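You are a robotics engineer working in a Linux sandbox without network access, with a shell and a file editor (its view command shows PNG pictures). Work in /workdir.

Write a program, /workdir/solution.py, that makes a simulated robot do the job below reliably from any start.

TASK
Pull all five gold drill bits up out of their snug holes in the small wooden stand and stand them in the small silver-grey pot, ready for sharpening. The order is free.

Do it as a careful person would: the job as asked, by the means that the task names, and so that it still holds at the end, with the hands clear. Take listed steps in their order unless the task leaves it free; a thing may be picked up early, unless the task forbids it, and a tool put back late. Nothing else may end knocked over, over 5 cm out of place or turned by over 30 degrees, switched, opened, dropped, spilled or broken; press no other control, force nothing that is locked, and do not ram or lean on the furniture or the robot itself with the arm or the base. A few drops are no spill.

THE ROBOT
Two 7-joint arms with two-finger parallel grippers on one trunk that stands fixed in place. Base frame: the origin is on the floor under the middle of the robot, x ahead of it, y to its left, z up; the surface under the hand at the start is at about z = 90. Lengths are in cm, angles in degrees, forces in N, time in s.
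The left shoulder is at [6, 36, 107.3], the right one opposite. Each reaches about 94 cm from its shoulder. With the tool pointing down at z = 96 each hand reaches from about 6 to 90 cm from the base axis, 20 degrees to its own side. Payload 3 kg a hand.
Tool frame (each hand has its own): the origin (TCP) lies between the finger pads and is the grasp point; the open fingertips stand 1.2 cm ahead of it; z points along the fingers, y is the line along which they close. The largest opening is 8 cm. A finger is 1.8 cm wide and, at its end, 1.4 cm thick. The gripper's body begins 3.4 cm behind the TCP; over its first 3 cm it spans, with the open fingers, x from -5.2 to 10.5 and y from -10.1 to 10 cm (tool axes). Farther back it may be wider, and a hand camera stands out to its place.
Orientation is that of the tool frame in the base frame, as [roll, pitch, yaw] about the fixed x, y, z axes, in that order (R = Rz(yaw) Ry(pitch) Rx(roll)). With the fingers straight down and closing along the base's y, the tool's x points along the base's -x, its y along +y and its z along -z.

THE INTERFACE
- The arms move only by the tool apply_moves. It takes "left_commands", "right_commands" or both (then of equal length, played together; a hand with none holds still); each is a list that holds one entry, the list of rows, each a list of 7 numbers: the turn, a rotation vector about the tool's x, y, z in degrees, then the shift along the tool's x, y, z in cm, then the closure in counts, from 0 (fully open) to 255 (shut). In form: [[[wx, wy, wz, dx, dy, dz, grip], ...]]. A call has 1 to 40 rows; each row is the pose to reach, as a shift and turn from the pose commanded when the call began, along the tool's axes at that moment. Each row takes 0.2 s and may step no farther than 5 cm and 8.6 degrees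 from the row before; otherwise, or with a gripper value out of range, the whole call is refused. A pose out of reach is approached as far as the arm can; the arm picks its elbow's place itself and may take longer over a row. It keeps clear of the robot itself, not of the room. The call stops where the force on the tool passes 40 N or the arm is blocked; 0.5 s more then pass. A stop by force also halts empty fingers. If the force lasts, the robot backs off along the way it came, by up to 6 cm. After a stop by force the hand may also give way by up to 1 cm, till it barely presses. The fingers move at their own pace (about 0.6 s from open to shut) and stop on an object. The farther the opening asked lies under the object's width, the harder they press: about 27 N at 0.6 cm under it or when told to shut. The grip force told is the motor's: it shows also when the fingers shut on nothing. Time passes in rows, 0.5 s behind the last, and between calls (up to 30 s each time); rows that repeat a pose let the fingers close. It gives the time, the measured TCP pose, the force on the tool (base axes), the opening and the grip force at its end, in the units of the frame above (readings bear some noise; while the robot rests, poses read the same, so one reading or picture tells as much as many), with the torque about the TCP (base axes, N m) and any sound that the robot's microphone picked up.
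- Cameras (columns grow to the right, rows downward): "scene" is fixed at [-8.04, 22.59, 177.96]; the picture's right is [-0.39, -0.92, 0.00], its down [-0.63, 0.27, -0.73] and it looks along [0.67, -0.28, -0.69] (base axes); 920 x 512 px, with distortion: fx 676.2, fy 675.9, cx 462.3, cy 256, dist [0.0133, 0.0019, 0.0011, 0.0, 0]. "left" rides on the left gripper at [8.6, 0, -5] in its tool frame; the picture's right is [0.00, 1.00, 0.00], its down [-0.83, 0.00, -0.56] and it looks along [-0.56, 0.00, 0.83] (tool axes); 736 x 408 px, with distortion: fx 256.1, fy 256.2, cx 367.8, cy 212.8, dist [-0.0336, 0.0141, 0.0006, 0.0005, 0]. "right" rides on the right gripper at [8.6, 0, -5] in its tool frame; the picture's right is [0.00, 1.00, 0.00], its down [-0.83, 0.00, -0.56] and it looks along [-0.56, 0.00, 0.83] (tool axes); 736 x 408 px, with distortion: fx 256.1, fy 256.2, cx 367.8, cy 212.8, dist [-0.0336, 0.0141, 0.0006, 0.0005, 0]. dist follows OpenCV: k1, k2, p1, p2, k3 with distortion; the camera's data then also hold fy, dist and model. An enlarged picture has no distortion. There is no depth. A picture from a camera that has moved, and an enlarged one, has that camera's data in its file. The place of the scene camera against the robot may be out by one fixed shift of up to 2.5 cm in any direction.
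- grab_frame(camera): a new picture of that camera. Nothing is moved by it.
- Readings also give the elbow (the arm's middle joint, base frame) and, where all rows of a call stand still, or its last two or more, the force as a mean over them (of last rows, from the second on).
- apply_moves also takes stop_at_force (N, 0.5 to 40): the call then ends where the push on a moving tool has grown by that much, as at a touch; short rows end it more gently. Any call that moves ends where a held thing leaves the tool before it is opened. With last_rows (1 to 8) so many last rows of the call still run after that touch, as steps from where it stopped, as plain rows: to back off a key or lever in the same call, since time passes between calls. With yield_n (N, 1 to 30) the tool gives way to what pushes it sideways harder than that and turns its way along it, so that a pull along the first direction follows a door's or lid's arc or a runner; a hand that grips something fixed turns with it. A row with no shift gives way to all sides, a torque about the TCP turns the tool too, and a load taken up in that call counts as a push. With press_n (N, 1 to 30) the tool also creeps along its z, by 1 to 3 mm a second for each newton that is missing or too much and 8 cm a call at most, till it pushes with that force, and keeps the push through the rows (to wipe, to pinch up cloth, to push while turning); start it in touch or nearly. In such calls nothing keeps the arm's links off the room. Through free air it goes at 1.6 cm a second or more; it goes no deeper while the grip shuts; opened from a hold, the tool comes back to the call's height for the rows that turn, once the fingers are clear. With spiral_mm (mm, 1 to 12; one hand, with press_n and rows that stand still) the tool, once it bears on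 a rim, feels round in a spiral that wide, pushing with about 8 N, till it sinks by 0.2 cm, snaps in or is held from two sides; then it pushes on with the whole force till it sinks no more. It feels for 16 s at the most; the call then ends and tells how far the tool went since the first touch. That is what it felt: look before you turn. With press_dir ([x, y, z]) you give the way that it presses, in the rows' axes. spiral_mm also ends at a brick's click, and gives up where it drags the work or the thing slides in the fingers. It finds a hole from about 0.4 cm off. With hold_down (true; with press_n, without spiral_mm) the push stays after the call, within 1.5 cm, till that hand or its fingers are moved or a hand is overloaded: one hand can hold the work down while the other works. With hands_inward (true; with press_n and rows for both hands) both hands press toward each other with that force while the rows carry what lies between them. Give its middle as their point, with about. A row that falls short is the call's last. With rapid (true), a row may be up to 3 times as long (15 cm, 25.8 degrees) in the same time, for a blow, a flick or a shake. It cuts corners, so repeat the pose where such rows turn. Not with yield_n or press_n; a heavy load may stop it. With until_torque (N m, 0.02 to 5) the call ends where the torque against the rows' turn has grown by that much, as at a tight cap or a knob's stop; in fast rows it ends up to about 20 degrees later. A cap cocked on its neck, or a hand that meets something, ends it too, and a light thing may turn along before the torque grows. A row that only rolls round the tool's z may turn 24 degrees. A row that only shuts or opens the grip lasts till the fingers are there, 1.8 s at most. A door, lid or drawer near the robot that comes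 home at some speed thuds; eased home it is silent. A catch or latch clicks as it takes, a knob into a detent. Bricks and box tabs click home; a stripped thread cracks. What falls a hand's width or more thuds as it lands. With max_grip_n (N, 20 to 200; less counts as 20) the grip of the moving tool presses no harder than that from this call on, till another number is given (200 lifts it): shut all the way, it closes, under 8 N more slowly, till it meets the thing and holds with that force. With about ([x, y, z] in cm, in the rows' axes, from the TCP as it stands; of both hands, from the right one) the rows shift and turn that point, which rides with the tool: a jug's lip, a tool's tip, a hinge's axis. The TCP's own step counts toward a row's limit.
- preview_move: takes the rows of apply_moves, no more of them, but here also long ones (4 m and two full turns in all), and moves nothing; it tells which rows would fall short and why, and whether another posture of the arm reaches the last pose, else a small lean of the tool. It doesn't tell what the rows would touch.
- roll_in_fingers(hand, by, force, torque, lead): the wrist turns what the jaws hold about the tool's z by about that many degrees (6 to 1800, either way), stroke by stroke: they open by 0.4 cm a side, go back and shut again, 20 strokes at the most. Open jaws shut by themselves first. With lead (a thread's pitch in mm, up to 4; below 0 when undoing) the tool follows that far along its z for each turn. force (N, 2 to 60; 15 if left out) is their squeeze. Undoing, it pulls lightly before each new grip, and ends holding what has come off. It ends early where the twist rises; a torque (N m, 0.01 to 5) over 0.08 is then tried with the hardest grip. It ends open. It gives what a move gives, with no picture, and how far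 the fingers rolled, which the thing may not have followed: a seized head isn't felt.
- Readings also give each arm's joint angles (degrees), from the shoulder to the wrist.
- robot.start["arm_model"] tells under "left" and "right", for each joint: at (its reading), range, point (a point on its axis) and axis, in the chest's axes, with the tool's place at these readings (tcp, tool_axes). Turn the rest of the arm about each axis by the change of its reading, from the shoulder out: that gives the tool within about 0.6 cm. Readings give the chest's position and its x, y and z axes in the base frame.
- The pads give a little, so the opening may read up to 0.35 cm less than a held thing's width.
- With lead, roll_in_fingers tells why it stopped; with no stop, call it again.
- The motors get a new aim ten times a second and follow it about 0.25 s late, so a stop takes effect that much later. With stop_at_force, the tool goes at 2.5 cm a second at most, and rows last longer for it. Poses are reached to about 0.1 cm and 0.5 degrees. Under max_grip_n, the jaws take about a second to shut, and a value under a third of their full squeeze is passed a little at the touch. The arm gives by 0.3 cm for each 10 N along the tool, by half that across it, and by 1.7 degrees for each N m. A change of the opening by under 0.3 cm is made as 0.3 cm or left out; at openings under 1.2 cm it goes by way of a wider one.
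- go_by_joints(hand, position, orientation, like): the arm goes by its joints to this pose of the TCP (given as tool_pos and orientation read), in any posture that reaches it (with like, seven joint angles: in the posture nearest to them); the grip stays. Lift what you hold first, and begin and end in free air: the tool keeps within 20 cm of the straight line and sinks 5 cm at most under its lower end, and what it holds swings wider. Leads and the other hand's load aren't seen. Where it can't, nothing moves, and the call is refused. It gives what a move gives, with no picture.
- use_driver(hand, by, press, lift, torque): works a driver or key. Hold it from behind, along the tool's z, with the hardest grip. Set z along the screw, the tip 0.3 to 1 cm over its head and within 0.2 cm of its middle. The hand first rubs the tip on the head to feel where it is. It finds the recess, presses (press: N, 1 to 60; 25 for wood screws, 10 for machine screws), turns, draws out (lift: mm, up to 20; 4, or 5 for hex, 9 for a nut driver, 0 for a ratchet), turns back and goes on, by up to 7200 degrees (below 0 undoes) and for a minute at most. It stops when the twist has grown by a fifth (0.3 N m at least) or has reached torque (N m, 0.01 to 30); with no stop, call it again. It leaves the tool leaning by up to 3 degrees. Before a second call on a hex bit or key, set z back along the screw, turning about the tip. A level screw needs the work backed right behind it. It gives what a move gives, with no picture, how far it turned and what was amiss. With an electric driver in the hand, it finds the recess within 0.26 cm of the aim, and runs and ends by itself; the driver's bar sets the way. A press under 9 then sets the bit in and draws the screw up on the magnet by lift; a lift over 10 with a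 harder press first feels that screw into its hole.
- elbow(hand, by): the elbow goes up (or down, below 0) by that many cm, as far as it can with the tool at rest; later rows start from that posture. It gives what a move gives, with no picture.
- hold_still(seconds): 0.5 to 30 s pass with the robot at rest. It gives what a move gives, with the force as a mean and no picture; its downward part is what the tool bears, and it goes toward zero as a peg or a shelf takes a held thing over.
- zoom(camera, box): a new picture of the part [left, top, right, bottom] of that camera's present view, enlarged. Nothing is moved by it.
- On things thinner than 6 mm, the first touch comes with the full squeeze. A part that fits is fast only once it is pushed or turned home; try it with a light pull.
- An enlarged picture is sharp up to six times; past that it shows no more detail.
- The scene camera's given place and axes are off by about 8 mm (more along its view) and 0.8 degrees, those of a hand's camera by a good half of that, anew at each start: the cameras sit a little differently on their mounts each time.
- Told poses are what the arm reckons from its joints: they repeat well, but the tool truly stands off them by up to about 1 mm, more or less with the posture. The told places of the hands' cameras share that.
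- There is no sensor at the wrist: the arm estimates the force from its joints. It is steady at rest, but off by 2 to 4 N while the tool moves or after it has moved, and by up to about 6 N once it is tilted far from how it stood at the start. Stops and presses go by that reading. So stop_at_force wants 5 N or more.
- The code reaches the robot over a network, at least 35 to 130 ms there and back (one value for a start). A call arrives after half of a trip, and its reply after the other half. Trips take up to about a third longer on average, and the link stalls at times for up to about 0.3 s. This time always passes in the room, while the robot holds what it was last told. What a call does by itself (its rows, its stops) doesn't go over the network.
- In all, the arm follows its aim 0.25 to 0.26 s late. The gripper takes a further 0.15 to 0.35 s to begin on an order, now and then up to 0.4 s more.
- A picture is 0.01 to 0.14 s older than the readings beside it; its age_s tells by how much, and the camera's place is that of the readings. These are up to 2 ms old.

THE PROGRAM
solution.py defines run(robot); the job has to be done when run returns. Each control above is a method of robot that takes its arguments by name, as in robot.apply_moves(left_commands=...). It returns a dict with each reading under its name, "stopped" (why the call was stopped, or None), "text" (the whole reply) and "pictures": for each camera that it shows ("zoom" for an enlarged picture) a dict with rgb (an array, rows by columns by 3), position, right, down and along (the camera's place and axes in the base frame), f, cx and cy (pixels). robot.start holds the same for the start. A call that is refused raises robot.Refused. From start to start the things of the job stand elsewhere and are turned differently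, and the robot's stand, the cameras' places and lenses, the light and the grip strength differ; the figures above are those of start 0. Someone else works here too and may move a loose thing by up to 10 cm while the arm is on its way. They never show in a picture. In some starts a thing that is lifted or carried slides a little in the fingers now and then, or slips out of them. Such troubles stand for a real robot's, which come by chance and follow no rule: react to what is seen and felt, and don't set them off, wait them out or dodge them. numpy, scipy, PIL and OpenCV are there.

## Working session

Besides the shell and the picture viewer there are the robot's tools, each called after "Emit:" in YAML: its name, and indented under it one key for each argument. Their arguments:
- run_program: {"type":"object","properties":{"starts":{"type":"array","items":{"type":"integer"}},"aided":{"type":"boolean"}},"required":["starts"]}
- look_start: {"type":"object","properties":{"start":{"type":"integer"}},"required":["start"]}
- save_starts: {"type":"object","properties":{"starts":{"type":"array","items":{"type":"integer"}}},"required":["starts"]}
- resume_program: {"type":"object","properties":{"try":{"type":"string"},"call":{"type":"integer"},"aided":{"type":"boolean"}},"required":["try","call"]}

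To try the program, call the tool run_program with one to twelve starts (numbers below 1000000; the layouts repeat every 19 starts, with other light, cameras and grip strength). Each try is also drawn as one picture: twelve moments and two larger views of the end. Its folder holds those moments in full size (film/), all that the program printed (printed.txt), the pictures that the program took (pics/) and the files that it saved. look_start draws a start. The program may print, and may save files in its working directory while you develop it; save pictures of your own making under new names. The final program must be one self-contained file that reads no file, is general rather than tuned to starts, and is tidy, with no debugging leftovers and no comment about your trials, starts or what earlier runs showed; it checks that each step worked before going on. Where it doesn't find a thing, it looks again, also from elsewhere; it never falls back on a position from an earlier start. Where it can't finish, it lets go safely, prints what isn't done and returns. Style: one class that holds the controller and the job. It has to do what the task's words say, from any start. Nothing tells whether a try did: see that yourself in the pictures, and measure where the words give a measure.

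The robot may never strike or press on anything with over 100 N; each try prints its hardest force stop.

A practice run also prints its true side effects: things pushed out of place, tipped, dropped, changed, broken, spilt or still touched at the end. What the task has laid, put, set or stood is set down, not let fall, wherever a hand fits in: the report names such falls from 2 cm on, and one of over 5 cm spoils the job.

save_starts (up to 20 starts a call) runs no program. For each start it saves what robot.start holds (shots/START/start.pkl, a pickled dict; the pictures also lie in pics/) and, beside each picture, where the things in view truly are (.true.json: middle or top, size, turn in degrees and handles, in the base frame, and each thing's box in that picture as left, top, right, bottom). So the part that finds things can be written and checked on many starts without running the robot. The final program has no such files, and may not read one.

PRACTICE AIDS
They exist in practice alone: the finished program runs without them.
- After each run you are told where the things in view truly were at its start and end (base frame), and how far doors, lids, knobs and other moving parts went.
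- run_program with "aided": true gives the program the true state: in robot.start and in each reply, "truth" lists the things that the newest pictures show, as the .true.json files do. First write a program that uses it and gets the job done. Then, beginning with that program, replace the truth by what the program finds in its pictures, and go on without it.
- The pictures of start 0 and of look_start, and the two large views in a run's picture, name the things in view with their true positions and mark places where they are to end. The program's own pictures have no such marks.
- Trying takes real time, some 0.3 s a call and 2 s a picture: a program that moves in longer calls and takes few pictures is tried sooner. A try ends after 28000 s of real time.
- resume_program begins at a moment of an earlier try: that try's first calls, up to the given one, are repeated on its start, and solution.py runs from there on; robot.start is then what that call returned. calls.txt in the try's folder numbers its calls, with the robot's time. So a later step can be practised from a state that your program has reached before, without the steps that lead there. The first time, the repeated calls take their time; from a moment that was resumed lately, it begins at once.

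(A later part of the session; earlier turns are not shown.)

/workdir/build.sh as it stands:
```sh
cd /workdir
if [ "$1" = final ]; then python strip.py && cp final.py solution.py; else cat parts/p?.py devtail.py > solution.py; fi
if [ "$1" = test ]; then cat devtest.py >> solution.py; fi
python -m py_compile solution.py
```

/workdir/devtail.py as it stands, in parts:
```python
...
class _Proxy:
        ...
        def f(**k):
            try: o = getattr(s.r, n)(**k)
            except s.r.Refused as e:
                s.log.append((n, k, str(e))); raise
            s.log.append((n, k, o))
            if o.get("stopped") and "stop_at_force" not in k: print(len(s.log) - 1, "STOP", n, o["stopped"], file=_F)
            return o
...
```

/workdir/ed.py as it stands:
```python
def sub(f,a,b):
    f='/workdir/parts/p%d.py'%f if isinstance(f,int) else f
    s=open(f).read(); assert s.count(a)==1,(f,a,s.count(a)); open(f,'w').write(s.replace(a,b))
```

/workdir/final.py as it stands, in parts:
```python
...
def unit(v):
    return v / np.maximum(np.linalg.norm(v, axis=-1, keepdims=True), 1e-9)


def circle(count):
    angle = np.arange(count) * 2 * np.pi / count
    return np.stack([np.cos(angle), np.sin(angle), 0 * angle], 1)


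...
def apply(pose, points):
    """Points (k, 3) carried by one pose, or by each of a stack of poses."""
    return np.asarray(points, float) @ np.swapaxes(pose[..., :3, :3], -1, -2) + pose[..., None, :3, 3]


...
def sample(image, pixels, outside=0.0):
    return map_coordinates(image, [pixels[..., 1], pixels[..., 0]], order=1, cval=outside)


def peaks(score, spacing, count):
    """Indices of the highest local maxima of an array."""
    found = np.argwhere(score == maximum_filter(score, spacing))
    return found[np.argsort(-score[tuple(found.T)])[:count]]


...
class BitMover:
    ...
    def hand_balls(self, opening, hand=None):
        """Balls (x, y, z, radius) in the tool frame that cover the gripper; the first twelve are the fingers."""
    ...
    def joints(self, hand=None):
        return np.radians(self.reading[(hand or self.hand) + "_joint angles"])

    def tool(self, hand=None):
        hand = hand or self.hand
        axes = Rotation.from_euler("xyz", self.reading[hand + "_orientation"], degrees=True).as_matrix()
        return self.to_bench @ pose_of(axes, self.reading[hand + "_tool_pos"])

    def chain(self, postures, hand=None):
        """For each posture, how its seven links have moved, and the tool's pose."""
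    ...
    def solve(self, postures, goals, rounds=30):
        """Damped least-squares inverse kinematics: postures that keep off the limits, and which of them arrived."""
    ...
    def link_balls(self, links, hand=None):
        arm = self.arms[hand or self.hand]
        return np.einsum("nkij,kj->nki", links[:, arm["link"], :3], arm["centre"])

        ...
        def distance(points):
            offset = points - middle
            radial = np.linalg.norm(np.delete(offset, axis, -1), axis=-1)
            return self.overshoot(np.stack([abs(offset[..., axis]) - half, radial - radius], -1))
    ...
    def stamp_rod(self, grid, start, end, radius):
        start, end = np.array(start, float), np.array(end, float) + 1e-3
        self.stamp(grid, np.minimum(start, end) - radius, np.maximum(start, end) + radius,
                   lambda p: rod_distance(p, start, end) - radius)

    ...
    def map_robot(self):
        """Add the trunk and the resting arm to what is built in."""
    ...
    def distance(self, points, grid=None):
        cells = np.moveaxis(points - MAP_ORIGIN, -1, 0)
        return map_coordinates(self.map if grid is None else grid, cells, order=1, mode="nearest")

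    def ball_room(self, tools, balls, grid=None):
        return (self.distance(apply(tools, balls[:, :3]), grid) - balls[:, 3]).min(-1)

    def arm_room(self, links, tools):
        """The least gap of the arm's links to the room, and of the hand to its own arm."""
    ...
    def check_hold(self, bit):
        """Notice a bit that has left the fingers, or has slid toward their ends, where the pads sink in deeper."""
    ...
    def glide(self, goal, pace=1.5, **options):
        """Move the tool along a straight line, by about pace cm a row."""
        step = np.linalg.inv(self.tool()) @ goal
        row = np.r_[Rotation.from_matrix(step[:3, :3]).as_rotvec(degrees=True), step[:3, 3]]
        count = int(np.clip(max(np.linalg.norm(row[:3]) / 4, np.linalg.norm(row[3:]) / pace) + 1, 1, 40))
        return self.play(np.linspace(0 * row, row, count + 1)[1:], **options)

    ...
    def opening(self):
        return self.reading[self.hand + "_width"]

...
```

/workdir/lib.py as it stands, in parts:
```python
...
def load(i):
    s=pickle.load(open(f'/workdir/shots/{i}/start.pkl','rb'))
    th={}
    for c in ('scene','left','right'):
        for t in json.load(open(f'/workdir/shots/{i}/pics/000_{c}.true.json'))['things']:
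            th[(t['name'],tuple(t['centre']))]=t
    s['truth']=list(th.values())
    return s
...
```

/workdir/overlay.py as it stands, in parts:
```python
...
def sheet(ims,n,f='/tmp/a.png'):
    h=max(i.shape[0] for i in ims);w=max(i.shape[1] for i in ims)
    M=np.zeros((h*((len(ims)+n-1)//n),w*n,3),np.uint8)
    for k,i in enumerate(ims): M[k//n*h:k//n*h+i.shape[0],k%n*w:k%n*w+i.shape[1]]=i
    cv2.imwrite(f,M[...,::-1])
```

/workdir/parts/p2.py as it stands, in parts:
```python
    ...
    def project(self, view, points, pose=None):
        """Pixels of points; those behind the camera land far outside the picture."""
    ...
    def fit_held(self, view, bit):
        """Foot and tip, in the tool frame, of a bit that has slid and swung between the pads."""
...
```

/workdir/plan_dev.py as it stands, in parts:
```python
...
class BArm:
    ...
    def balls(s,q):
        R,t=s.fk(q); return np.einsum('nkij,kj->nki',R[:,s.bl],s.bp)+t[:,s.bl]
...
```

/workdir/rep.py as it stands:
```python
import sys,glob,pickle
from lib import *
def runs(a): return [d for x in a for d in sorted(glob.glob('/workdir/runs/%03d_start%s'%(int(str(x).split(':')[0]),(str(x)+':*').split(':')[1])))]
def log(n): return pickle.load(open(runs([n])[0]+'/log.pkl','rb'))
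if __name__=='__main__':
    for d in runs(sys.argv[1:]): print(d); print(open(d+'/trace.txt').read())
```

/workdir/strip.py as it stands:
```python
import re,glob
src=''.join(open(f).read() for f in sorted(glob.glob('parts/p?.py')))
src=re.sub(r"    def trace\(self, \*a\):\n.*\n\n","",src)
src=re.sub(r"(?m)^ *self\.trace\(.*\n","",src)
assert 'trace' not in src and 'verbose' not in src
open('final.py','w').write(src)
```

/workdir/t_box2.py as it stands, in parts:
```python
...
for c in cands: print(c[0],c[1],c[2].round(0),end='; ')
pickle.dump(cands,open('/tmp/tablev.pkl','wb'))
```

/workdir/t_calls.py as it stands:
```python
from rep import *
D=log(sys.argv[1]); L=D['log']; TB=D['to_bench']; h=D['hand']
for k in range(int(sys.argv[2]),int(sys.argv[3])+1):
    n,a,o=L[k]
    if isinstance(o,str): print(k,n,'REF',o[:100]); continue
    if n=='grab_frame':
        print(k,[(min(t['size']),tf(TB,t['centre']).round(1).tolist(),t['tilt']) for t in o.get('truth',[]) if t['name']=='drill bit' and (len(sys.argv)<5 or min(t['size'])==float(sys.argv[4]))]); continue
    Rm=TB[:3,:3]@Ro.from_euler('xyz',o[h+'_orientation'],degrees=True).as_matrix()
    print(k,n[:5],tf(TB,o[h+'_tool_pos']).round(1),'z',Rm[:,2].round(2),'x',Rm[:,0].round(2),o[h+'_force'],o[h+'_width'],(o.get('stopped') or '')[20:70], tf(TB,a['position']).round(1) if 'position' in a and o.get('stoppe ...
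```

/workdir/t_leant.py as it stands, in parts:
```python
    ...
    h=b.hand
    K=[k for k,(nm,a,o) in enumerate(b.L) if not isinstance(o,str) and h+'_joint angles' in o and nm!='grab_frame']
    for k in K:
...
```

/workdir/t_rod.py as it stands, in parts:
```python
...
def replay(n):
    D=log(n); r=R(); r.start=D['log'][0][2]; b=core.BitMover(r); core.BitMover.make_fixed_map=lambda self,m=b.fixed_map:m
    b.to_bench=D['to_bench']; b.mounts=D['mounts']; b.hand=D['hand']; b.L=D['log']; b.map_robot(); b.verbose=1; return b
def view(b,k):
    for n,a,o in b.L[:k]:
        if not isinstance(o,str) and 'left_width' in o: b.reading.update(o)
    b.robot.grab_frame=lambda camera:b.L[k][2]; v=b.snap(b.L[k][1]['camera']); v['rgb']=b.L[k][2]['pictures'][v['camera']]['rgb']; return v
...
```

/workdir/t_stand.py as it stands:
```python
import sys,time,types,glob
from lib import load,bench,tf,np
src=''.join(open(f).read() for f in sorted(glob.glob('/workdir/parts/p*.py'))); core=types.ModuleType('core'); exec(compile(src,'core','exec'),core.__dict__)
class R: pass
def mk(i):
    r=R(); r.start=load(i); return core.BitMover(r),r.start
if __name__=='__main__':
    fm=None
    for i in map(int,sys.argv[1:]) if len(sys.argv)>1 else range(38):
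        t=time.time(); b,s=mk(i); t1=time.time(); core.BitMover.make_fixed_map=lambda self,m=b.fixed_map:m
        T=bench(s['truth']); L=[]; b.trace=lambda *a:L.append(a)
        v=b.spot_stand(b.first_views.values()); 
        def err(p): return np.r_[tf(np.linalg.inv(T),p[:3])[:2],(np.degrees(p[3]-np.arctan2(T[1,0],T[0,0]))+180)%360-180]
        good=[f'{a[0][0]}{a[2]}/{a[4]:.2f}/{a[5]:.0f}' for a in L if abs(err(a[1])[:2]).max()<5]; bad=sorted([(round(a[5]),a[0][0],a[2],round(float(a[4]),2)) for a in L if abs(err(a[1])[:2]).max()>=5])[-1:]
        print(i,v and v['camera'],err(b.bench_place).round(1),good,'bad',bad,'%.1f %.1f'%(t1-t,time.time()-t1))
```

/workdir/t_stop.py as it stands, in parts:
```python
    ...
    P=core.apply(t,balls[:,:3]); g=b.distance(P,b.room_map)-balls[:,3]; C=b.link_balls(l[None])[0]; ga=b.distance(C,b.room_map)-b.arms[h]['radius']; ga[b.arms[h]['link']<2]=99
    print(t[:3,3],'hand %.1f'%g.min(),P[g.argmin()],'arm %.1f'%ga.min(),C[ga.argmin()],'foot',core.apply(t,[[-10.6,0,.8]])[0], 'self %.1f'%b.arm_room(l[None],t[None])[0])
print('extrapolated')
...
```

```bash
cd /workdir && cat > t_box3.py <<'E'
from t_rod import *
from itertools import product
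import pickle
C=pickle.load(open('/tmp/tablev.pkl','rb')); b=replay('34:200')
ims=[]
for n,k,eye,pose,v in C:
    if (n,k) not in (('34:200',27),('34:200',66),('34:201',21),('34:201',119),('34:206',92),('34:207',5)): continue
    s=2.5; im=cv2.resize(v['rgb'],None,fx=s,fy=s,interpolation=cv2.INTER_CUBIC)
    for bx in [(-39,-19,-39,-19,106,109),(-26.5,-24,-38,-20,109,111.5),(-41,-3,-40,-18,90,93),(-19, -6, -33.5, -24.5, 102, 109)]:
        P=np.array(list(product(bx[:2],bx[2:4],bx[4:])),float)
        for i in range(8):
            for j in (1,2,4):
                if not i&j:
                    p=np.int32((b.project(v,np.linspace(P[i],P[i|j],10),pose)+.5)*s); cv2.polylines(im,[p],False,(0,255,0),1)
    c=np.int32(b.project(v,np.array([[-30,-24,108.]]),pose)[0]*s); im=np.pad(im,((600,600),(600,600),(0,0))); im=im[c[1]+600-300:c[1]+600+300,c[0]+600-400:c[0]+600+400]; ims.append(cv2.resize(im,(600,450),interpolation=cv2.INTER_AREA))
sheet(ims,2)
E
python t_box3.py
```

```text
(no output)
```

View /tmp/a.png

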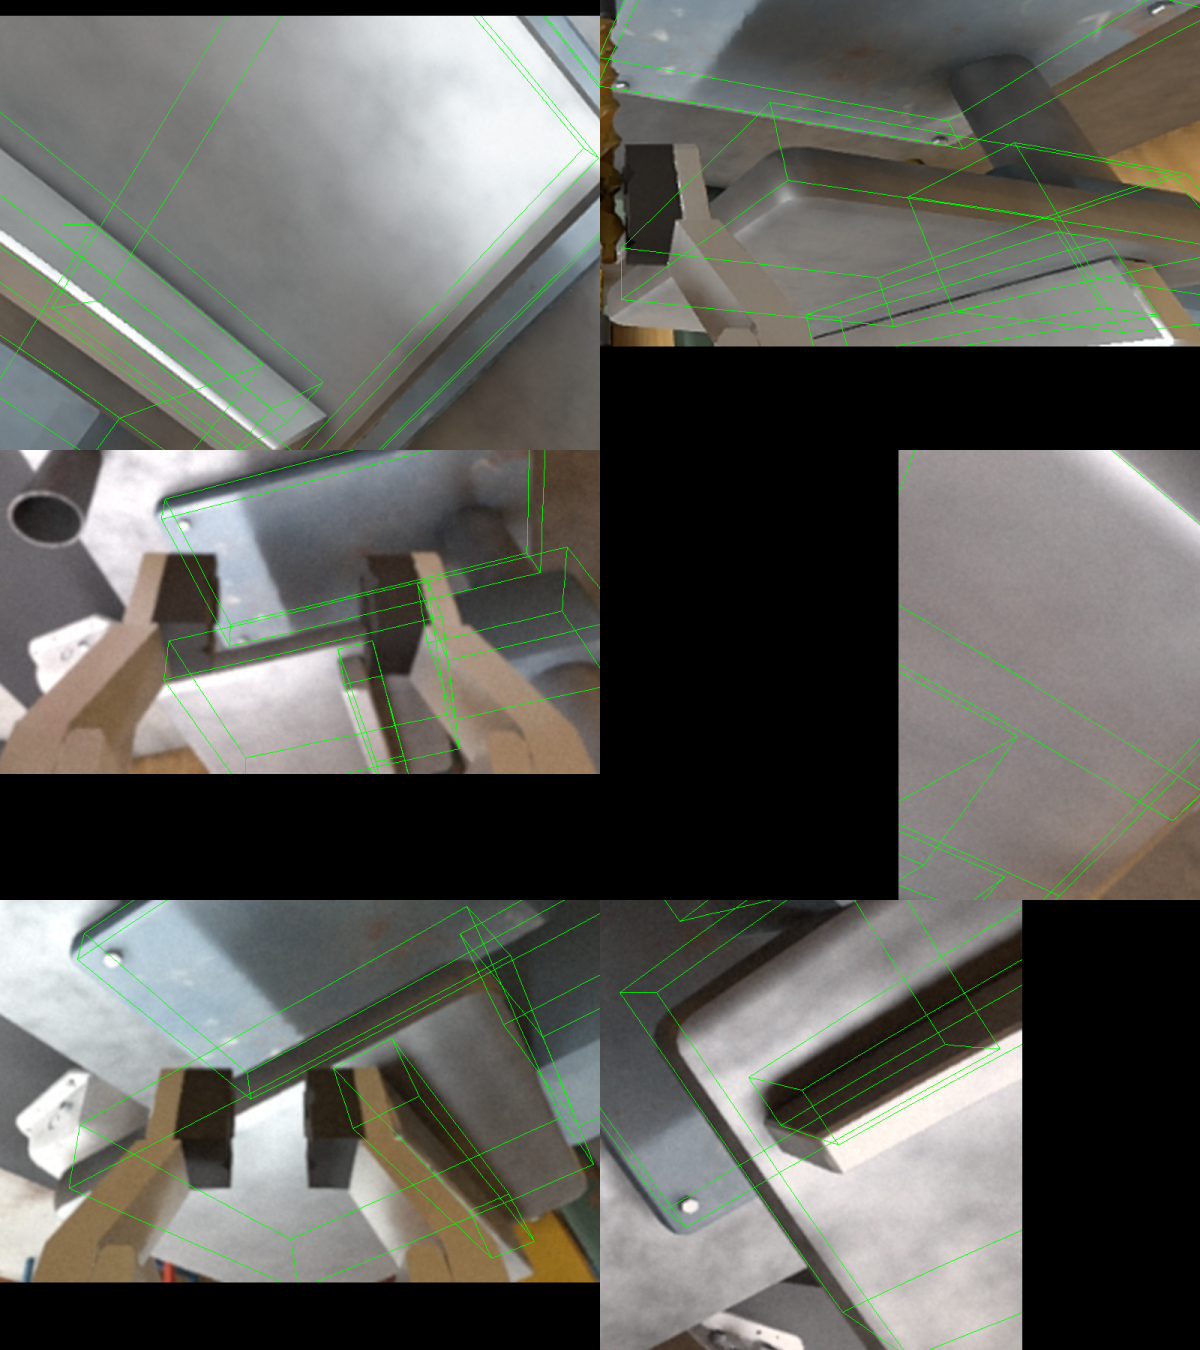

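```bash
cd /workdir && cat > t_leant2.py <<'E'
from t_rod import *
np.set_printoptions(precision=1,suppress=True,linewidth=170)
for n,ks in (('25:43',(160,161,162)),('25:46',(5,6)),('29:44',(132,133)),('31:43',(81,82)),('31:47',(186,)),('34:211',(228,229,230,232,233,234))):
    b=replay(n); h=b.hand; L=b.arms[h]['link']
    for k in ks:
        o=b.L[k][2]; q=np.radians(o[h+'_joint angles']); links,tools=b.chain(q); C=b.link_balls(links)[0]; g=b.distance(C,b.fixed_map)-b.arms[h]['radius']; g[L<1]=99
        js=np.argsort(g)[:2]; balls=b.hand_balls(1); P=core.apply(tools[0],balls[:,:3]); gh=b.distance(P,b.fixed_map)-balls[:,3]
        print(n,k,b.L[k][0][:5],[l[-42:] for l in o['text'].splitlines() if 'leant' in l],[(int(j),int(L[j]),round(float(g[j]),1),C[j].round().tolist()) for j in js],'hand %.1f'%gh.min(),P[gh.argmin()],str(o['stopped'])[20:60])
E
python t_leant2.py
cat > t_box4.py <<'E'
from t_rod import *
from scipy.optimize import minimize
import pickle
C=pickle.load(open('/tmp/tablev.pkl','rb')); b=replay('34:200')
V=[]
for n,k,eye,pose,v in C:
    g=cv2.GaussianBlur(np.log(v['rgb'].astype(np.float32).mean(-1)+10),(0,0),1.0); V.append((pose,v,np.hypot(cv2.Sobel(g,5,1,0),cv2.Sobel(g,5,0,1)).clip(0,.6)))
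def sc(P): return sum(core.sample(G,b.project(v,P,pose)).mean() for pose,v,G in V)
# edges along x (y,z) and along y (x,z)
for name,mk,A,B in (('side edge y,z',lambda a,z:np.linspace([-37,a,z],[-22,a,z],40),np.arange(-22,-16,.2),np.arange(105,115,.2)),('front edge x,z',lambda a,z:np.linspace([a,-21,z],[a,-37,z],40),np.arange(-43,-36,.2),np.arange(105,115,.2)),('fence x,z',lambda a,z:np.linspace([a,-22,z],[a,-36,z],40),np.arange(-29,-17,.2),np.arange(107,116,.2))):
    S=np.array([[sc(mk(a,z)) for z in B] for a in A]); print(name,[(round(A[i],1),round(B[j],1),round(float(S[i,j]),2)) for i,j in core.peaks(S,5,6)])
E
python t_box4.py | sed 's/np.float64//g'
```

```text
25:43 160 apply [' left wrist leant on something, up to 19 N'] [(29, 5, -1.1, [-4.0, -2.0, 146.0]), (28, 5, 3.2, [-5.0, -3.0, 142.0])] hand 6.3 [ -2.1  -9.7 135.9] 
25:43 161 apply [' left wrist leant on something, up to 20 N'] [(29, 5, -1.1, [-4.0, -2.0, 146.0]), (28, 5, 3.2, [-5.0, -3.0, 142.0])] hand 6.3 [ -2.1  -9.7 136. ] 
25:43 162 go_by [' left wrist leant on something, up to 25 N'] [(29, 5, 3.9, [0.0, -4.0, 133.0]), (6, 1, 6.7, [-61.0, 11.0, 114.0])] hand 8.1 [ -1.6  -3.1 122.8] 
25:46 5 apply ['eft forearm leant on something, up to 40 N'] [(24, 4, -1.6, [-20.0, -21.0, 131.0]), (23, 4, -1.4, [-23.0, -20.0, 132.0])] hand -0.4 [ -6.9 -26.9 118.9] ft hand): the arm was blocked (forearm o
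25:46 6 apply ['left forearm leant on something, up to 5 N'] [(24, 4, -1.5, [-20.0, -21.0, 131.0]), (23, 4, -1.3, [-23.0, -20.0, 132.0])] hand -0.3 [ -6.9 -26.9 118.8] 
29:44 132 apply ['right wrist leant on something, up to 39 N'] [(27, 5, 1.0, [-18.0, -13.0, 110.0]), (29, 5, 1.4, [-15.0, -17.0, 113.0])] hand 0.3 [-10.9  -6.7  91.1] ight hand): the arm was blocked (hand on
29:44 133 apply [' right wrist leant on something, up to 9 N'] [(27, 5, 1.5, [-18.0, -13.0, 111.0]), (29, 5, 1.7, [-15.0, -16.0, 114.0])] hand 0.6 [-11.1  -6.2  91.4] 
31:43 81 apply [' left wrist leant on something, up to 33 N'] [(26, 5, -0.2, [-28.0, 3.0, 103.0]), (27, 5, 1.2, [-24.0, 2.0, 106.0])] hand 0.2 [-8.9 -0.1 91. ] eft hand): the arm was blocked (hand on 
31:43 82 apply [' left wrist leant on something, up to 11 N'] [(26, 5, 0.4, [-27.0, 3.0, 104.0]), (27, 5, 1.8, [-24.0, 2.0, 106.0])] hand 0.8 [-8.4 -0.7 91.5] 
31:47 186 apply ['eft forearm leant on something, up to 18 N'] [(24, 4, 1.2, [-29.0, -13.0, 112.0]), (23, 4, 3.6, [-31.0, -12.0, 115.0])] hand 0.3 [-24.9  -2.8  91. ] eft hand): the arm was blocked; the comm
34:211 228 go_by [] [(11, 3, 3.6, [-42.0, -14.0, 117.0]), (29, 5, 5.0, [3.0, -3.0, 131.0])] hand 4.6 [ 13.2   3.4 114.6] 
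34:211 229 go_by ['t upper arm leant on something, up to 37 N'] [(11, 3, 3.4, [-42.0, -16.0, 117.0]), (22, 4, 5.6, [-11.0, -16.0, 123.0])] hand 3.5 [ 14.3  -3.  109.2]  the arm was blocked; the commanded pose
34:211 230 apply ['t upper arm leant on something, up to 16 N'] [(11, 3, 2.4, [-42.0, -17.0, 116.0]), (22, 4, 3.7, [-11.0, -18.0, 124.0])] hand 3.8 [ 14.   -5.2 111.3] 
34:211 232 go_by [] [(11, 3, 3.2, [-42.0, -17.0, 117.0]), (22, 4, 4.5, [-11.0, -17.0, 124.0])] hand 4.1 [ 13.7  -5.2 110.5] 
34:211 233 go_by ['t upper arm leant on something, up to 42 N'] [(11, 3, 2.2, [-42.0, -17.0, 116.0]), (22, 4, 3.8, [-11.0, -18.0, 122.0])] hand 3.4 [ 14.4  -6.  107.6]  the arm was blocked (upper arm on somet
34:211 234 apply [] [(23, 4, 2.8, [-9.0, -18.0, 124.0]), (22, 4, 3.3, [-12.0, -19.0, 125.0])] hand 5.0 [ 12.8  -7.4 109.7] 
side edge y,z [((-18.6), (108.2), 9.85), ((-18.4), (110.0), 9.08), ((-20.2), (107.0), 8.23), ((-16.4), (110.2), 6.82), ((-16.4), (110.8), 6.6), ((-21.8), (107.4), 6.58)]
front edge x,z [((-39.8), (109.8), 8.19), ((-37.2), (105.4), 5.34), ((-40.0), (106.0), 5.33), ((-41.6), (105.0), 5.2), ((-41.0), (109.2), 5.16), ((-40.4), (108.0), 5.08)]
fence x,z [((-20.0), (110.0), 7.5), ((-23.6), (109.8), 6.88), ((-25.0), (112.6), 6.57), ((-26.6), (110.4), 6.47), ((-24.6), (108.6), 6.37), ((-23.6), (108.2), 6.16)]
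```

```bash
cd /workdir && sed -n 1,200p runs/034_start211/trace.txt | awk '$1>=169 && $1<=201' | cut -c1-150; python t_calls.py 34:211 174 202 | cut -c1-150; cat t_heldset.py | head -30
```

```text
169 317 loose [-24.9    1.96  90.44 -34.68  -6.14  90.46] [0.83 0.87 0.89] [0.96]
169 317 plan [-11.4    0.     0.77] 3.02 8.49 [-0.71  0.74  1.61  1.64  0.01  1.34]
169 317 plan [11.4   0.    0.77] 2.66 57.11 [ 0.19  0.12  3.48 -2.76 -0.15 -0.34]
169 317 plan [-10.1    0.     0.76] 2.5 41.25 [ 1.06 -1.21  0.53 -0.01 -0.72 -4.52]
169 317 plan [10.1   0.    0.76] 3.25 14.05 [ 0.68  0.57  0.96 -2.2  -0.27  4.22]
169 317 plan [-10.85   0.     3.76] 3.8 4.72 [ 1.79 -0.48 -0.06  0.    2.95  0.7 ]
169 317 plan [10.85  0.    3.76] 3.85 5.01 [ 1.5  -0.45 -0.09 -0.23 -0.17  0.53]
169 317 plan [-10.86   0.    -1.78] 2.36 16.28 [-0.76 -0.73  2.73  1.91 -0.04  1.37]
169 317 plan [10.86  0.   -1.78] 1.97 108.18 [ 1.46  2.23  0.36 -3.2  -0.17 -3.54]
169 317 plan [-8.5   0.    0.76] 2.66 15.16 [ 0.49 -0.24 -1.31  2.39  0.08  4.93]
169 317 plan [8.5  0.   0.76] 3.26 19.27 [-0.08  1.25  1.68 -4.12 -0.3   1.6 ]
169 317 plan [-5.8   0.    0.76] 2.14 25.95 [ 0.53 -2.04  3.22  3.33 -0.02  4.5 ]
169 317 plan [5.8  0.   0.76] 2.3 120.55 [-1.17  1.24  2.45 -2.09 -0.03  3.16]
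176 356 grip 1.0 0.71 [ 1.3 -0.7 -2. ] [-33.7   -5.32  91.24]
177 358 standing 6.93 [-1.81  1.17  1.75  1.28 -0.    1.54]
177 358 look 1.98 [-22.19  -1.48 108.05]
182 366 pot_in [-15.     7.14] [-15.17   7.1 ] 1.47 [-15.17   7.1 ] 1.47
188 377 down 1.0 8.52 [-2.7  3.1 -3.1]
189 379 look 1.85 [-12.85   1.42 106.51]
192 382 pot_in [-15.     7.14] [-15.16   7.04] 1.24 [-15.16   7.04] 1.24
192 382 look 2.24 [-13.89   7.7  112.39]
194 384 pot_in [-15.     7.14] [-15.07   7.06] 1.1 [-15.07   7.06] 1.1
194 384 potted [0.55 0.7  0.44] [0.56 0.73 0.44] [-16.91   6.75 -15.56   5.48 -13.91   7.95]
194 384 standing 27.52 [-1.86  1.06  1.45  2.42  0.47  1.34]
200 STOP apply_moves stopped in row 3 (left hand): it sank and bears again, or is held from two sides; the commanded pose is now the measured one
200 414 back [ 0.46  0.19 -4.25]
174 apply [-33.6  -5.3  92.2] z [ 0. -0. -1.] x [-0.77 -0.64 -0.  ] [0.9, -1.2, -1.1] 2.21  
175 apply [-33.7  -5.3  91.2] z [ 0.  0. -1.] x [-0.77 -0.64 -0.  ] [1.3, -0.6, -2.0] 2.21 ft hand): the force on the tool changed by as much 
176 apply [-33.7  -5.3  91.2] z [ 0.  0. -1.] x [-0.77 -0.64 -0.  ] [1.3, -0.7, -2.0] 0.71  
177 apply [-33.7  -5.4  99.7] z [-0.  0. -1.] x [-0.77 -0.64  0.  ] [1.7, -0.1, -1.2] 0.71  
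178 go_by [-28.4  -5.5 107.1] z [ 0.16  0.11 -0.98] x [-0.79 -0.58 -0.19] [1.5, -0.3, -0.6] 0.71  
179 go_by [-26.6  -3.2 106.4] z [ 0.29  0.29 -0.91] x [-0.92  0.36 -0.17] [-0.3, 0.4, -1.9] 0.71  
180 go_by [-24.3  -1.8 106.7] z [ 0.44  0.44 -0.79] x [-0.33  0.89  0.31] [-0.7, 1.0, -0.1] 0.71  
181 go_by [-22.2  -1.4 108.1] z [ 0.59  0.52 -0.61] x [0.38 0.49 0.79] [-3.0, 0.1, -2.9] 0.71  
182 []
183 go_by [-13.9  -3.1 123. ] z [ 0.77  0.37 -0.53] x [-0.04  0.84  0.54] [-1.7, -2.5, -2.2] 0.71  
184 go_by [-14.2  22.3 115. ] z [-0.01  0.9  -0.43] x [0.02 0.43 0.9 ] [-2.1, 3.3, -4.0] 0.71  
185 go_by [-10.9  10.5 115.9] z [ 0.    0.99 -0.13] x [0.21 0.13 0.97] [-2.8, 3.4, -3.8] 0.71  
186 apply [-10.9  10.4 116. ] z [ 0.    0.99 -0.13] x [0.21 0.13 0.97] [-2.7, 3.6, -4.2] 0.71  
187 apply [-12.1   9.6 110.1] z [ 0.    0.99 -0.13] x [0.2  0.13 0.97] [-2.7, 3.1, -3.1] 0.71 eft hand): the force on the tool changed by as muc 
188 []
189 apply [-10.9  10.5 116. ] z [ 0.    0.99 -0.13] x [0.2  0.13 0.97] [-3.3, 5.1, -5.1] 0.71  
190 go_by [ -8.4   8.1 114.4] z [ 0.12  0.96 -0.25] x [0.1  0.24 0.97] [-2.3, 3.6, -3.5] 0.71  
191 go_by [-12.9   1.4 106.5] z [ 0.14  0.71 -0.69] x [0.   0.69 0.72] [-0.9, 3.7, -4.3] 0.71  
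192 []
193 go_by [-13.9   7.7 112.4] z [-0.25  0.47 -0.85] x [-0.71  0.51  0.49] [0.4, 2.7, -3.3] 0.71  
194 []
195 go_by [-13.7   0.9 109. ] z [-0.25 -0.17 -0.95] x [-0.97  0.09  0.24] [2.6, 0.4, -1.7] 0.71  
196 go_by [-10.   -2.8 113. ] z [-0.04 -0.7  -0.71] x [-0.8  -0.4   0.44] [0.9, -1.5, -0.6] 0.71  
197 go_by [ -5.2  -4.5 114. ] z [ 0.16 -0.92 -0.35] x [-0.43 -0.38  0.82] [-0.2, -4.8, -0.3] 0.71  
198 go_by [ -0.3  -2.2 113.9] z [ 0.4  -0.92 -0.  ] x [ 0. -0.  1.] [-1.0, -5.9, 1.0] 0.71  
199 apply [ -0.3  -2.3 106.5] z [ 0.4  -0.92 -0.  ] x [-0. -0.  1.] [-1.3, -3.4, 1.5] 0.71  
200 apply [  0.2  -2.1 102.2] z [ 0.41 -0.91  0.02] x [-0.03  0.01  1.  ] [-1.0, -4.3, 0.6] 0.71 ft hand): it sank and bears again, or is held from 
201 apply [  0.1  -2.1 102.2] z [ 0.41 -0.91  0.01] x [-0.03  0.    1.  ] [-0.9, -4.3, 0.0] 0.71  
202 apply [  0.1  -2.1 102.2] z [ 0.41 -0.91  0.01] x [-0.03  0.    1.  ] [-0.9, -4.1, 0.7] 1.62  
from t_stand import *
import pickle
D=pickle.load(open('/tmp/heldset.pkl','rb')); B,_=mk(0)
def true_ends(c):
    p=np.array(c['r'][6]); L=5.5+8*c['r'][2]; zf,zt=c['t']['foot_top_z']
    best=None
    for a in np.radians(np.arange(-130,130.1,1)):
        ax=np.array([np.sin(a),0,np.cos(a)]); w=c['tool'][:3,:3]@ax; tl=np.degrees(np.arccos(np.clip(-w[2],-1,1)))
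        e=p+np.outer([L/2,-L/2],ax); d=core.rod_distance(np.array([0,0,.5]),*e)
        sc=abs(tl-c['t']['tilt'])+20*max(d-1,0)+5*d
        if best is None or sc<best[0]: best=(sc,e)
    return best[1]
if __name__=='__main__':
  core.PRIOR=float(sys.argv[1]); R=[]; rng=np.random.default_rng(0)
  for i,c in enumerate(D):
    B.to_bench,B.mounts=c['to_bench'],c['mounts']; B.tool=lambda hand=None:c['tool']; e=true_ends(c)
    if core.apply(c['tool'],e)[0,2]<99: continue
    bit=dict(diameter=c['r'][2],length=5.5+8*c['r'][2]); 
    a=rng.uniform(-.6,.6); Rm=core.turn(np.array([0,a,0])); s=e-rng.uniform(0,2)*core.unit(e[0]-e[1]); bit['in_hand']=(s-[0,0,.8])@Rm.T+[0,0,.8]
    t=time.time(); f,m=B.fit_held(c["v"],bit),0; sl=np.degrees(np.arctan2(*(e[0]-e[1])[::2]))
    R.append((i,sl,np.linalg.norm(f[0]-e[0]),np.linalg.norm(bit['in_hand'][0]-e[0]),m,time.time()-t))
  R=np.array(R)
  for lo,hi in((-140,-60),(-60,-15),(-15,15),(15,60),(60,140)):
    a=R[(R[:,1]>=lo)&(R[:,1]<hi)]
    if len(a): print(lo,hi,len(a),'foot err',np.percentile(a[:,2],[25,50,75,90,100]).round(1),'prior',np.median(a[:,3]).round(1),'match',np.percentile(a[:,4],[10,50]).round(2),a[:,5].mean().round(2))
  print([(int(r[0]),*r[1:5].round(1).tolist()) for r in R if D[int(r[0])]['r'][0]=='31:49'])
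```

```bash
cd /workdir && cat > t_h211.py <<'E'
from t_rod import *
b=replay('34:211'); b.verbose=0; ims=[]
ih=np.array([[-10.85,0,3.76],[1.45,0,0.6]]); ih[1]=ih[0]+12.7*core.unit(np.array([np.sin(np.pi/2-.25),0,-np.cos(np.pi/2-.25)]))
for k in (182,188,192,194):
    v=view(b,k); bit=dict(diameter=.9,length=12.7,in_hand=ih); f=b.fit_held(v,bit); print(k,ih.round(2).tolist(),f.round(2).tolist())
    im=cv2.resize(v['rgb'],None,fx=2,fy=2,interpolation=cv2.INTER_CUBIC)
    for e,c in ((ih,(0,255,0)),(f,(255,0,255))):
        p=np.int32((b.project(v,core.apply(b.tool(),e))+.5)*2); cv2.circle(im,tuple(p[0]),5,c,1); cv2.circle(im,tuple(p[1]),5,c,1)
    ims.append(cv2.resize(im[:,400:1100],(525,612),interpolation=cv2.INTER_AREA))
sheet(ims,2)
E
python t_h211.py
```

```text
182 [[-10.85, 0.0, 3.76], [1.46, 0.0, 0.62]] [[-11.23, 0.0, 1.41], [1.45, 0.0, 0.77]]
188 [[-10.85, 0.0, 3.76], [1.46, 0.0, 0.62]] [[-11.75, -0.0, 1.89], [0.89, 0.0, 0.62]]
192 [[-10.85, 0.0, 3.76], [1.46, 0.0, 0.62]] [[-11.44, 0.0, 2.04], [1.2, 0.0, 0.77]]
194 [[-10.85, 0.0, 3.76], [1.46, 0.0, 0.62]] [[-11.05, 0.0, 3.62], [1.26, 0.0, 0.48]]
```

View /tmp/a.png

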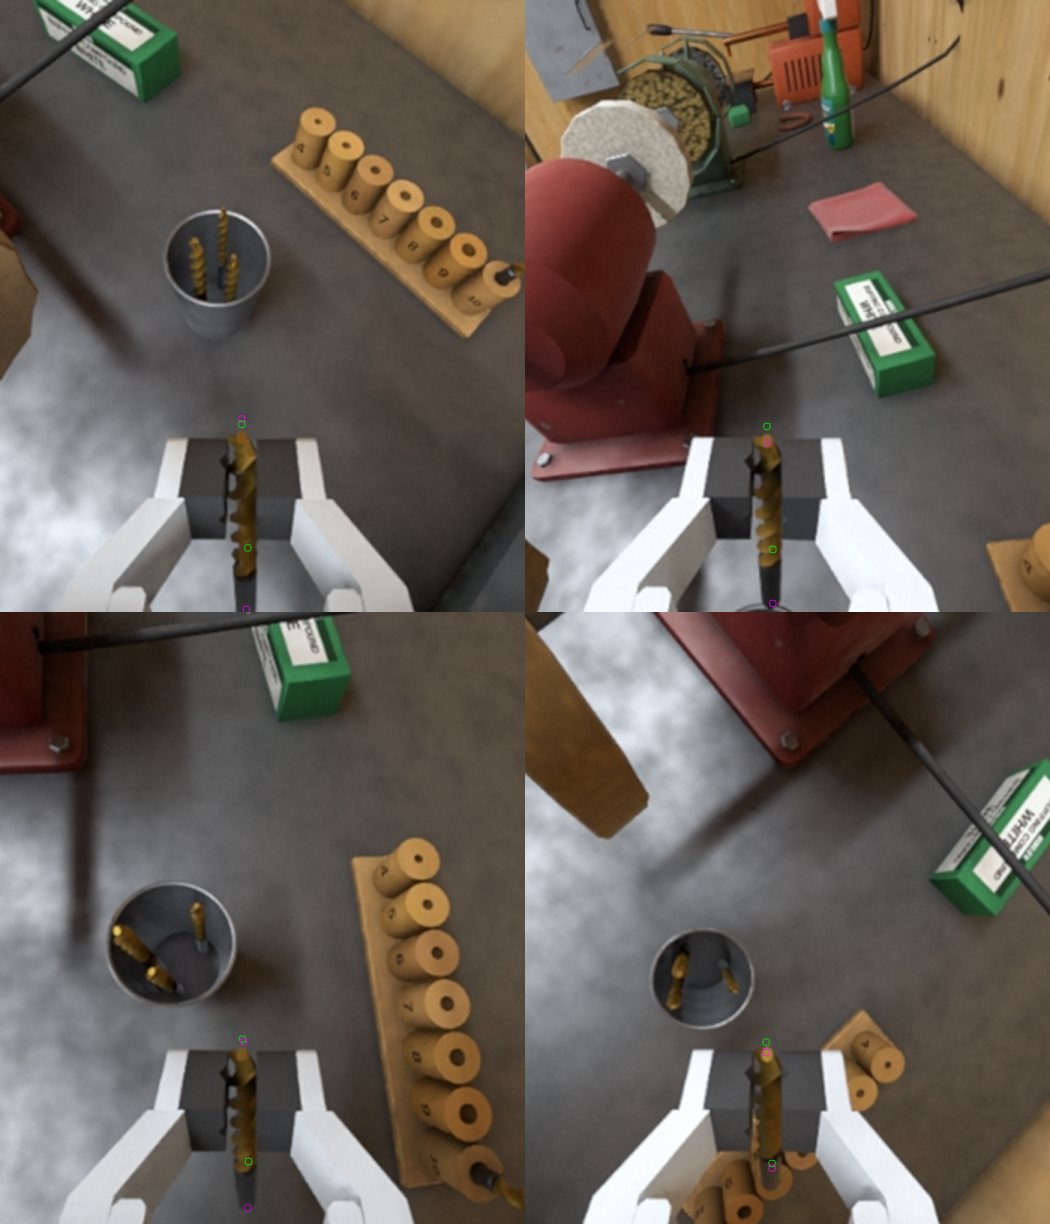

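```bash
cd /workdir && ls /tmp/heldset.pkl && python t_heldset.py 1 | head -6; cp -r parts parts_old5; cat > e7.py <<'E'
from ed import sub
sub(0,"MOUNT_SLACK = np.array([0.5, 0.5, 0.5, 0.01, 0.01, 0.01])","MOUNT_SLACK = np.array([0.5, 0.5, 0.9, 0.012, 0.012, 0.012])")
sub(0,"""    (-41, -3, -40, -18, 90, 93), (-39, -19, -39, -19, 106, 109),             # drill press
    (-26.5, -24, -38, -20, 109, 111.5), (-19, -6, -33.5, -24.5, 102, 109),""",
"""    (-41, -3, -40, -18, 90, 93), (-40, -20, -40, -18.4, 107.5, 110),         # drill press
    (-26.6, -23.5, -38, -20, 110, 112.7), (-20, -6, -34, -24, 102, 110),""")
sub(0,"balls += [(3, elbow + k * axis[3], 5.8) for k in (-6, 0, 6)]","balls += [(3, elbow + k * axis[3], r) for k, r in ((-6, 6.4), (0, 5.8), (6, 6.4))]")
sub(3,"""        if self.held:
            self.check_hold(self.held)
        return reply["stopped"]
""","""        if "blocked" in (reply["stopped"] or ""):
            self.map_contact()
        if self.held:
            self.check_hold(self.held)
        return reply["stopped"]
""")
sub(1,"""    def map_things(self, without=()):""",'''    def map_contact(self):
        """The arm has been blocked: grow the solid that lies nearest to its links up to them."""
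        arm = self.arms[self.hand]
        ways = unit(self.random.normal(size=(200, 1, 3)))
        skin = (self.link_balls(self.chain(self.joints())[0]) + arm["radius"][:, None] * ways)[:, arm["link"] > 1].reshape(-1, 3)
        gaps = self.distance(skin, self.fixed_map)
        if gaps.min() < 3:
            self.stamp_rod(self.fixed_map, skin[gaps.argmin()], skin[gaps.argmin()], 0.3)
            self.map_robot()

    def map_things(self, without=()):''')
sub(4,"""        with suppress(Trouble):
            self.glide(goals[self.ball_room(goals, balls).argmax()], 0.8)""",
"""        postures = self.solve(np.tile(self.joints(), (len(goals), 1)), goals, 6)[0]
        room = self.ball_room(goals, balls) + np.minimum(self.arm_room(*self.chain(postures)), 3)
        with suppress(Trouble):
            self.glide(goals[room.argmax()], 0.8)""")
sub(4,"gripped_at=self.opening(), slid=False, doubtful=False)","gripped_at=self.opening(), slid=lying, doubtful=False)")
sub(4,"""            blocked.append(apply(self.tool(), bit["in_hand"])[0])
""","""            blocked.append(apply(self.tool(), bit["in_hand"])[0])
            bit["slid"] = True
""")
sub(4,'''        """Carry the held bit over the pot, lower it in and let go, trying other spots while it catches on something."""''',
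'''        """Carry the held bit over the pot, lower it in and let go, trying other spots while it catches on something.

        A bit from the bench sags and swings between the pads, so its hold is measured anew whenever it may have changed.
        """''')
E
python e7.py && sh build.sh && grep -n "fixed_map" parts/*.py | cut -c1-150
```

```text
/tmp/heldset.pkl
-140 -60 29 foot err [0.4 0.6 0.9 2.  5.1] prior 3.2 match [0. 0.] 0.08
-60 -15 2 foot err [0.5 0.5 0.6 0.6 0.6] prior 2.8 match [0. 0.] 0.1
-15 15 22 foot err [ 0.3  0.5  1.   4.8 12.3] prior 2.6 match [0. 0.] 0.11
15 60 2 foot err [0.7 0.9 1.1 1.2 1.3] prior 4.3 match [0. 0.] 0.12
60 140 8 foot err [0.8 1.7 3.  3.7 5. ] prior 4.1 match [0. 0.] 0.08
[(178, 23.0, 1.3, 2.8, 0.0)]Traceback (most recent call last):
  File "/workdir/e7.py", line 7, in <module>
    sub(0,"balls += [(3, elbow + k * axis[3], 5.8) for k in (-6, 0, 6)]","balls += [(3, elbow + k * axis[3], r) for k, r in ((-6, 6.4), (0, 5.8), (6, 6.4))]")
    ~~~^^^^^^^^^^^^^^^^^^^^^^^^^^^^^^^^^^^^^^^^^^^^^^^^^^^^^^^^^^^^^^^^^^^^^^^^^^^^^^^^^^^^^^^^^^^^^^^^^^^^^^^^^^^^^^^^^^^^^^^^^^^^^^^^^^^^^^^^^^^^^^^^^^^^^^^
  File "/workdir/ed.py", line 3, in sub
    s=open(f).read(); assert s.count(a)==1,(f,a,s.count(a)); open(f,'w').write(s.replace(a,b))
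                             ^^^^^^^^^^^^^
AssertionError: ('/workdir/parts/p0.py', 'balls += [(3, elbow + k * axis[3], 5.8) for k in (-6, 0, 6)]', 0)
```

```bash
cd /workdir && sed -i "s|^src=.*|t=open('parts/p2.py').read(); src=textwrap.dedent(t[t.index('    def fit_held'):t.index('    def discs')])|" t_heldset2.py && python t_heldset2.py; git diff --no-index --stat parts_old5 parts 2>/dev/null | tail -1; diff -r parts_old5 parts | grep -c '^>'
```

```text
0 [(-1, 0, [0.5, 1.1, 2.1, 8.7]), (-1, 0.1, [0.5, 1.1, 2.2, 8.7]), (1, 0, [3.3, 5.0, 6.6, 8.4]), (1, 0.1, [3.3, 5.0, 7.1, 8.4])] [0.3 4.9]
2 [(-1, 0, [0.4, 0.5, 1.5, 1.9]), (-1, 0.1, [0.4, 0.6, 1.5, 1.9]), (1, 0, [3.0, 3.7, 5.1, 6.1]), (1, 0.1, [2.7, 3.7, 5.4, 6.1])] [0.2 1.3]
6 [(-1, 0, [0.4, 0.5, 0.7, 1.5]), (-1, 0.1, [0.4, 0.6, 1.1, 1.5]), (1, 0, [0.8, 1.8, 3.5, 4.7]), (1, 0.1, [1.2, 2.9, 4.0, 4.7])] [0.2 0.9]
12 [(-1, 0, [0.2, 0.4, 0.5, 1.4]), (-1, 0.1, [0.4, 0.7, 1.4, 1.8]), (1, 0, [0.8, 1.5, 2.1, 3.3]), (1, 0.1, [1.2, 1.9, 3.3, 3.4])] [0.1 0.7]
25 [(-1, 0, [0.1, 0.3, 0.3, 0.4]), (-1, 0.1, [0.7, 1.0, 1.3, 1.8]), (1, 0, [0.2, 1.2, 1.5, 1.6]), (1, 0.1, [1.0, 1.3, 1.6, 1.6])] [0.1 0.3]
25
```

```bash
cd /workdir && sed -e 's/for w in (0,2,6,12,25)/for w in (2,4,6,9)/' -e 's/for a in (-.1,.0,.1)/for a in (-.4,-.25,.25,.4)/' -e 's/for a in (0,.1)\]/for a in (.25,.4)]/' t_heldset2.py > t_heldset3.py && python t_heldset3.py
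```

```text
2 [(-1, 0.25, [0.5, 0.7, 1.5, 1.9]), (-1, 0.4, [0.5, 0.7, 1.7, 8.4]), (1, 0.25, [2.7, 3.7, 5.4, 6.1]), (1, 0.4, [3.0, 4.7, 6.0, 6.1])] [0.2 1.7]
4 [(-1, 0.25, [0.5, 0.7, 1.5, 2.7]), (-1, 0.4, [0.5, 0.7, 1.7, 3.8]), (1, 0.25, [1.6, 3.0, 4.0, 4.7]), (1, 0.4, [1.6, 3.3, 4.5, 4.7])] [0.2 1.3]
6 [(-1, 0.25, [0.5, 0.7, 1.6, 3.2]), (-1, 0.4, [0.5, 0.9, 2.0, 4.9]), (1, 0.25, [1.6, 3.0, 3.9, 4.7]), (1, 0.4, [1.6, 3.3, 4.4, 4.7])] [0.2 0.9]
9 [(-1, 0.25, [0.5, 1.1, 2.1, 3.2]), (-1, 0.4, [0.5, 1.4, 2.8, 4.7]), (1, 0.25, [1.9, 2.9, 3.3, 4.7]), (1, 0.4, [2.3, 3.3, 3.9, 4.7])] [0.2 0.9]
```

```bash
cd /workdir && cat > e8.py <<'E'
from ed import sub
sub(2,'''        """Foot and tip, in the tool frame, of a bit that has slid and swung between the pads."""''',
'''        """Foot and tip, in the tool frame, of a bit that may have slid and swung between the pads.

        A bit that runs under the camera hardly shows its swing, so there the last estimate counts for more.
        """''')
sub(2,'''worth = -2 * np.linalg.norm(options - bit["in_hand"], axis=2).mean(1)''','''worth = -(18 if foot[0] > 4 else 6) * np.linalg.norm(options - bit["in_hand"], axis=2).mean(1)''')
E
python e8.py && sh build.sh && diff -r parts_old5 parts | grep '^>' | cut -c1-140 | head -12
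```

```text
>     (-41, -3, -40, -18, 90, 93), (-40, -20, -40, -18.4, 107.5, 110),         # drill press
>     (-26.6, -23.5, -38, -20, 110, 112.7), (-20, -6, -34, -24, 102, 110),
> MOUNT_SLACK = np.array([0.5, 0.5, 0.9, 0.012, 0.012, 0.012])
>         balls += [(3, elbow + k * axis[3], r) for k, r in ((-6, 6.4), (0, 5.8), (6, 6.4))]
> 
>     def map_contact(self):
>         """The arm has been blocked: grow the solid that lies nearest to its links up to them."""
>         arm = self.arms[self.hand]
>         ways = unit(self.random.normal(size=(200, 1, 3)))
>         skin = (self.link_balls(self.chain(self.joints())[0]) + arm["radius"][:, None] * ways)[:, arm["link"] > 1].reshape(-1, 3)
>         gaps = self.distance(skin, self.fixed_map)
>         if gaps.min() < 3:
```

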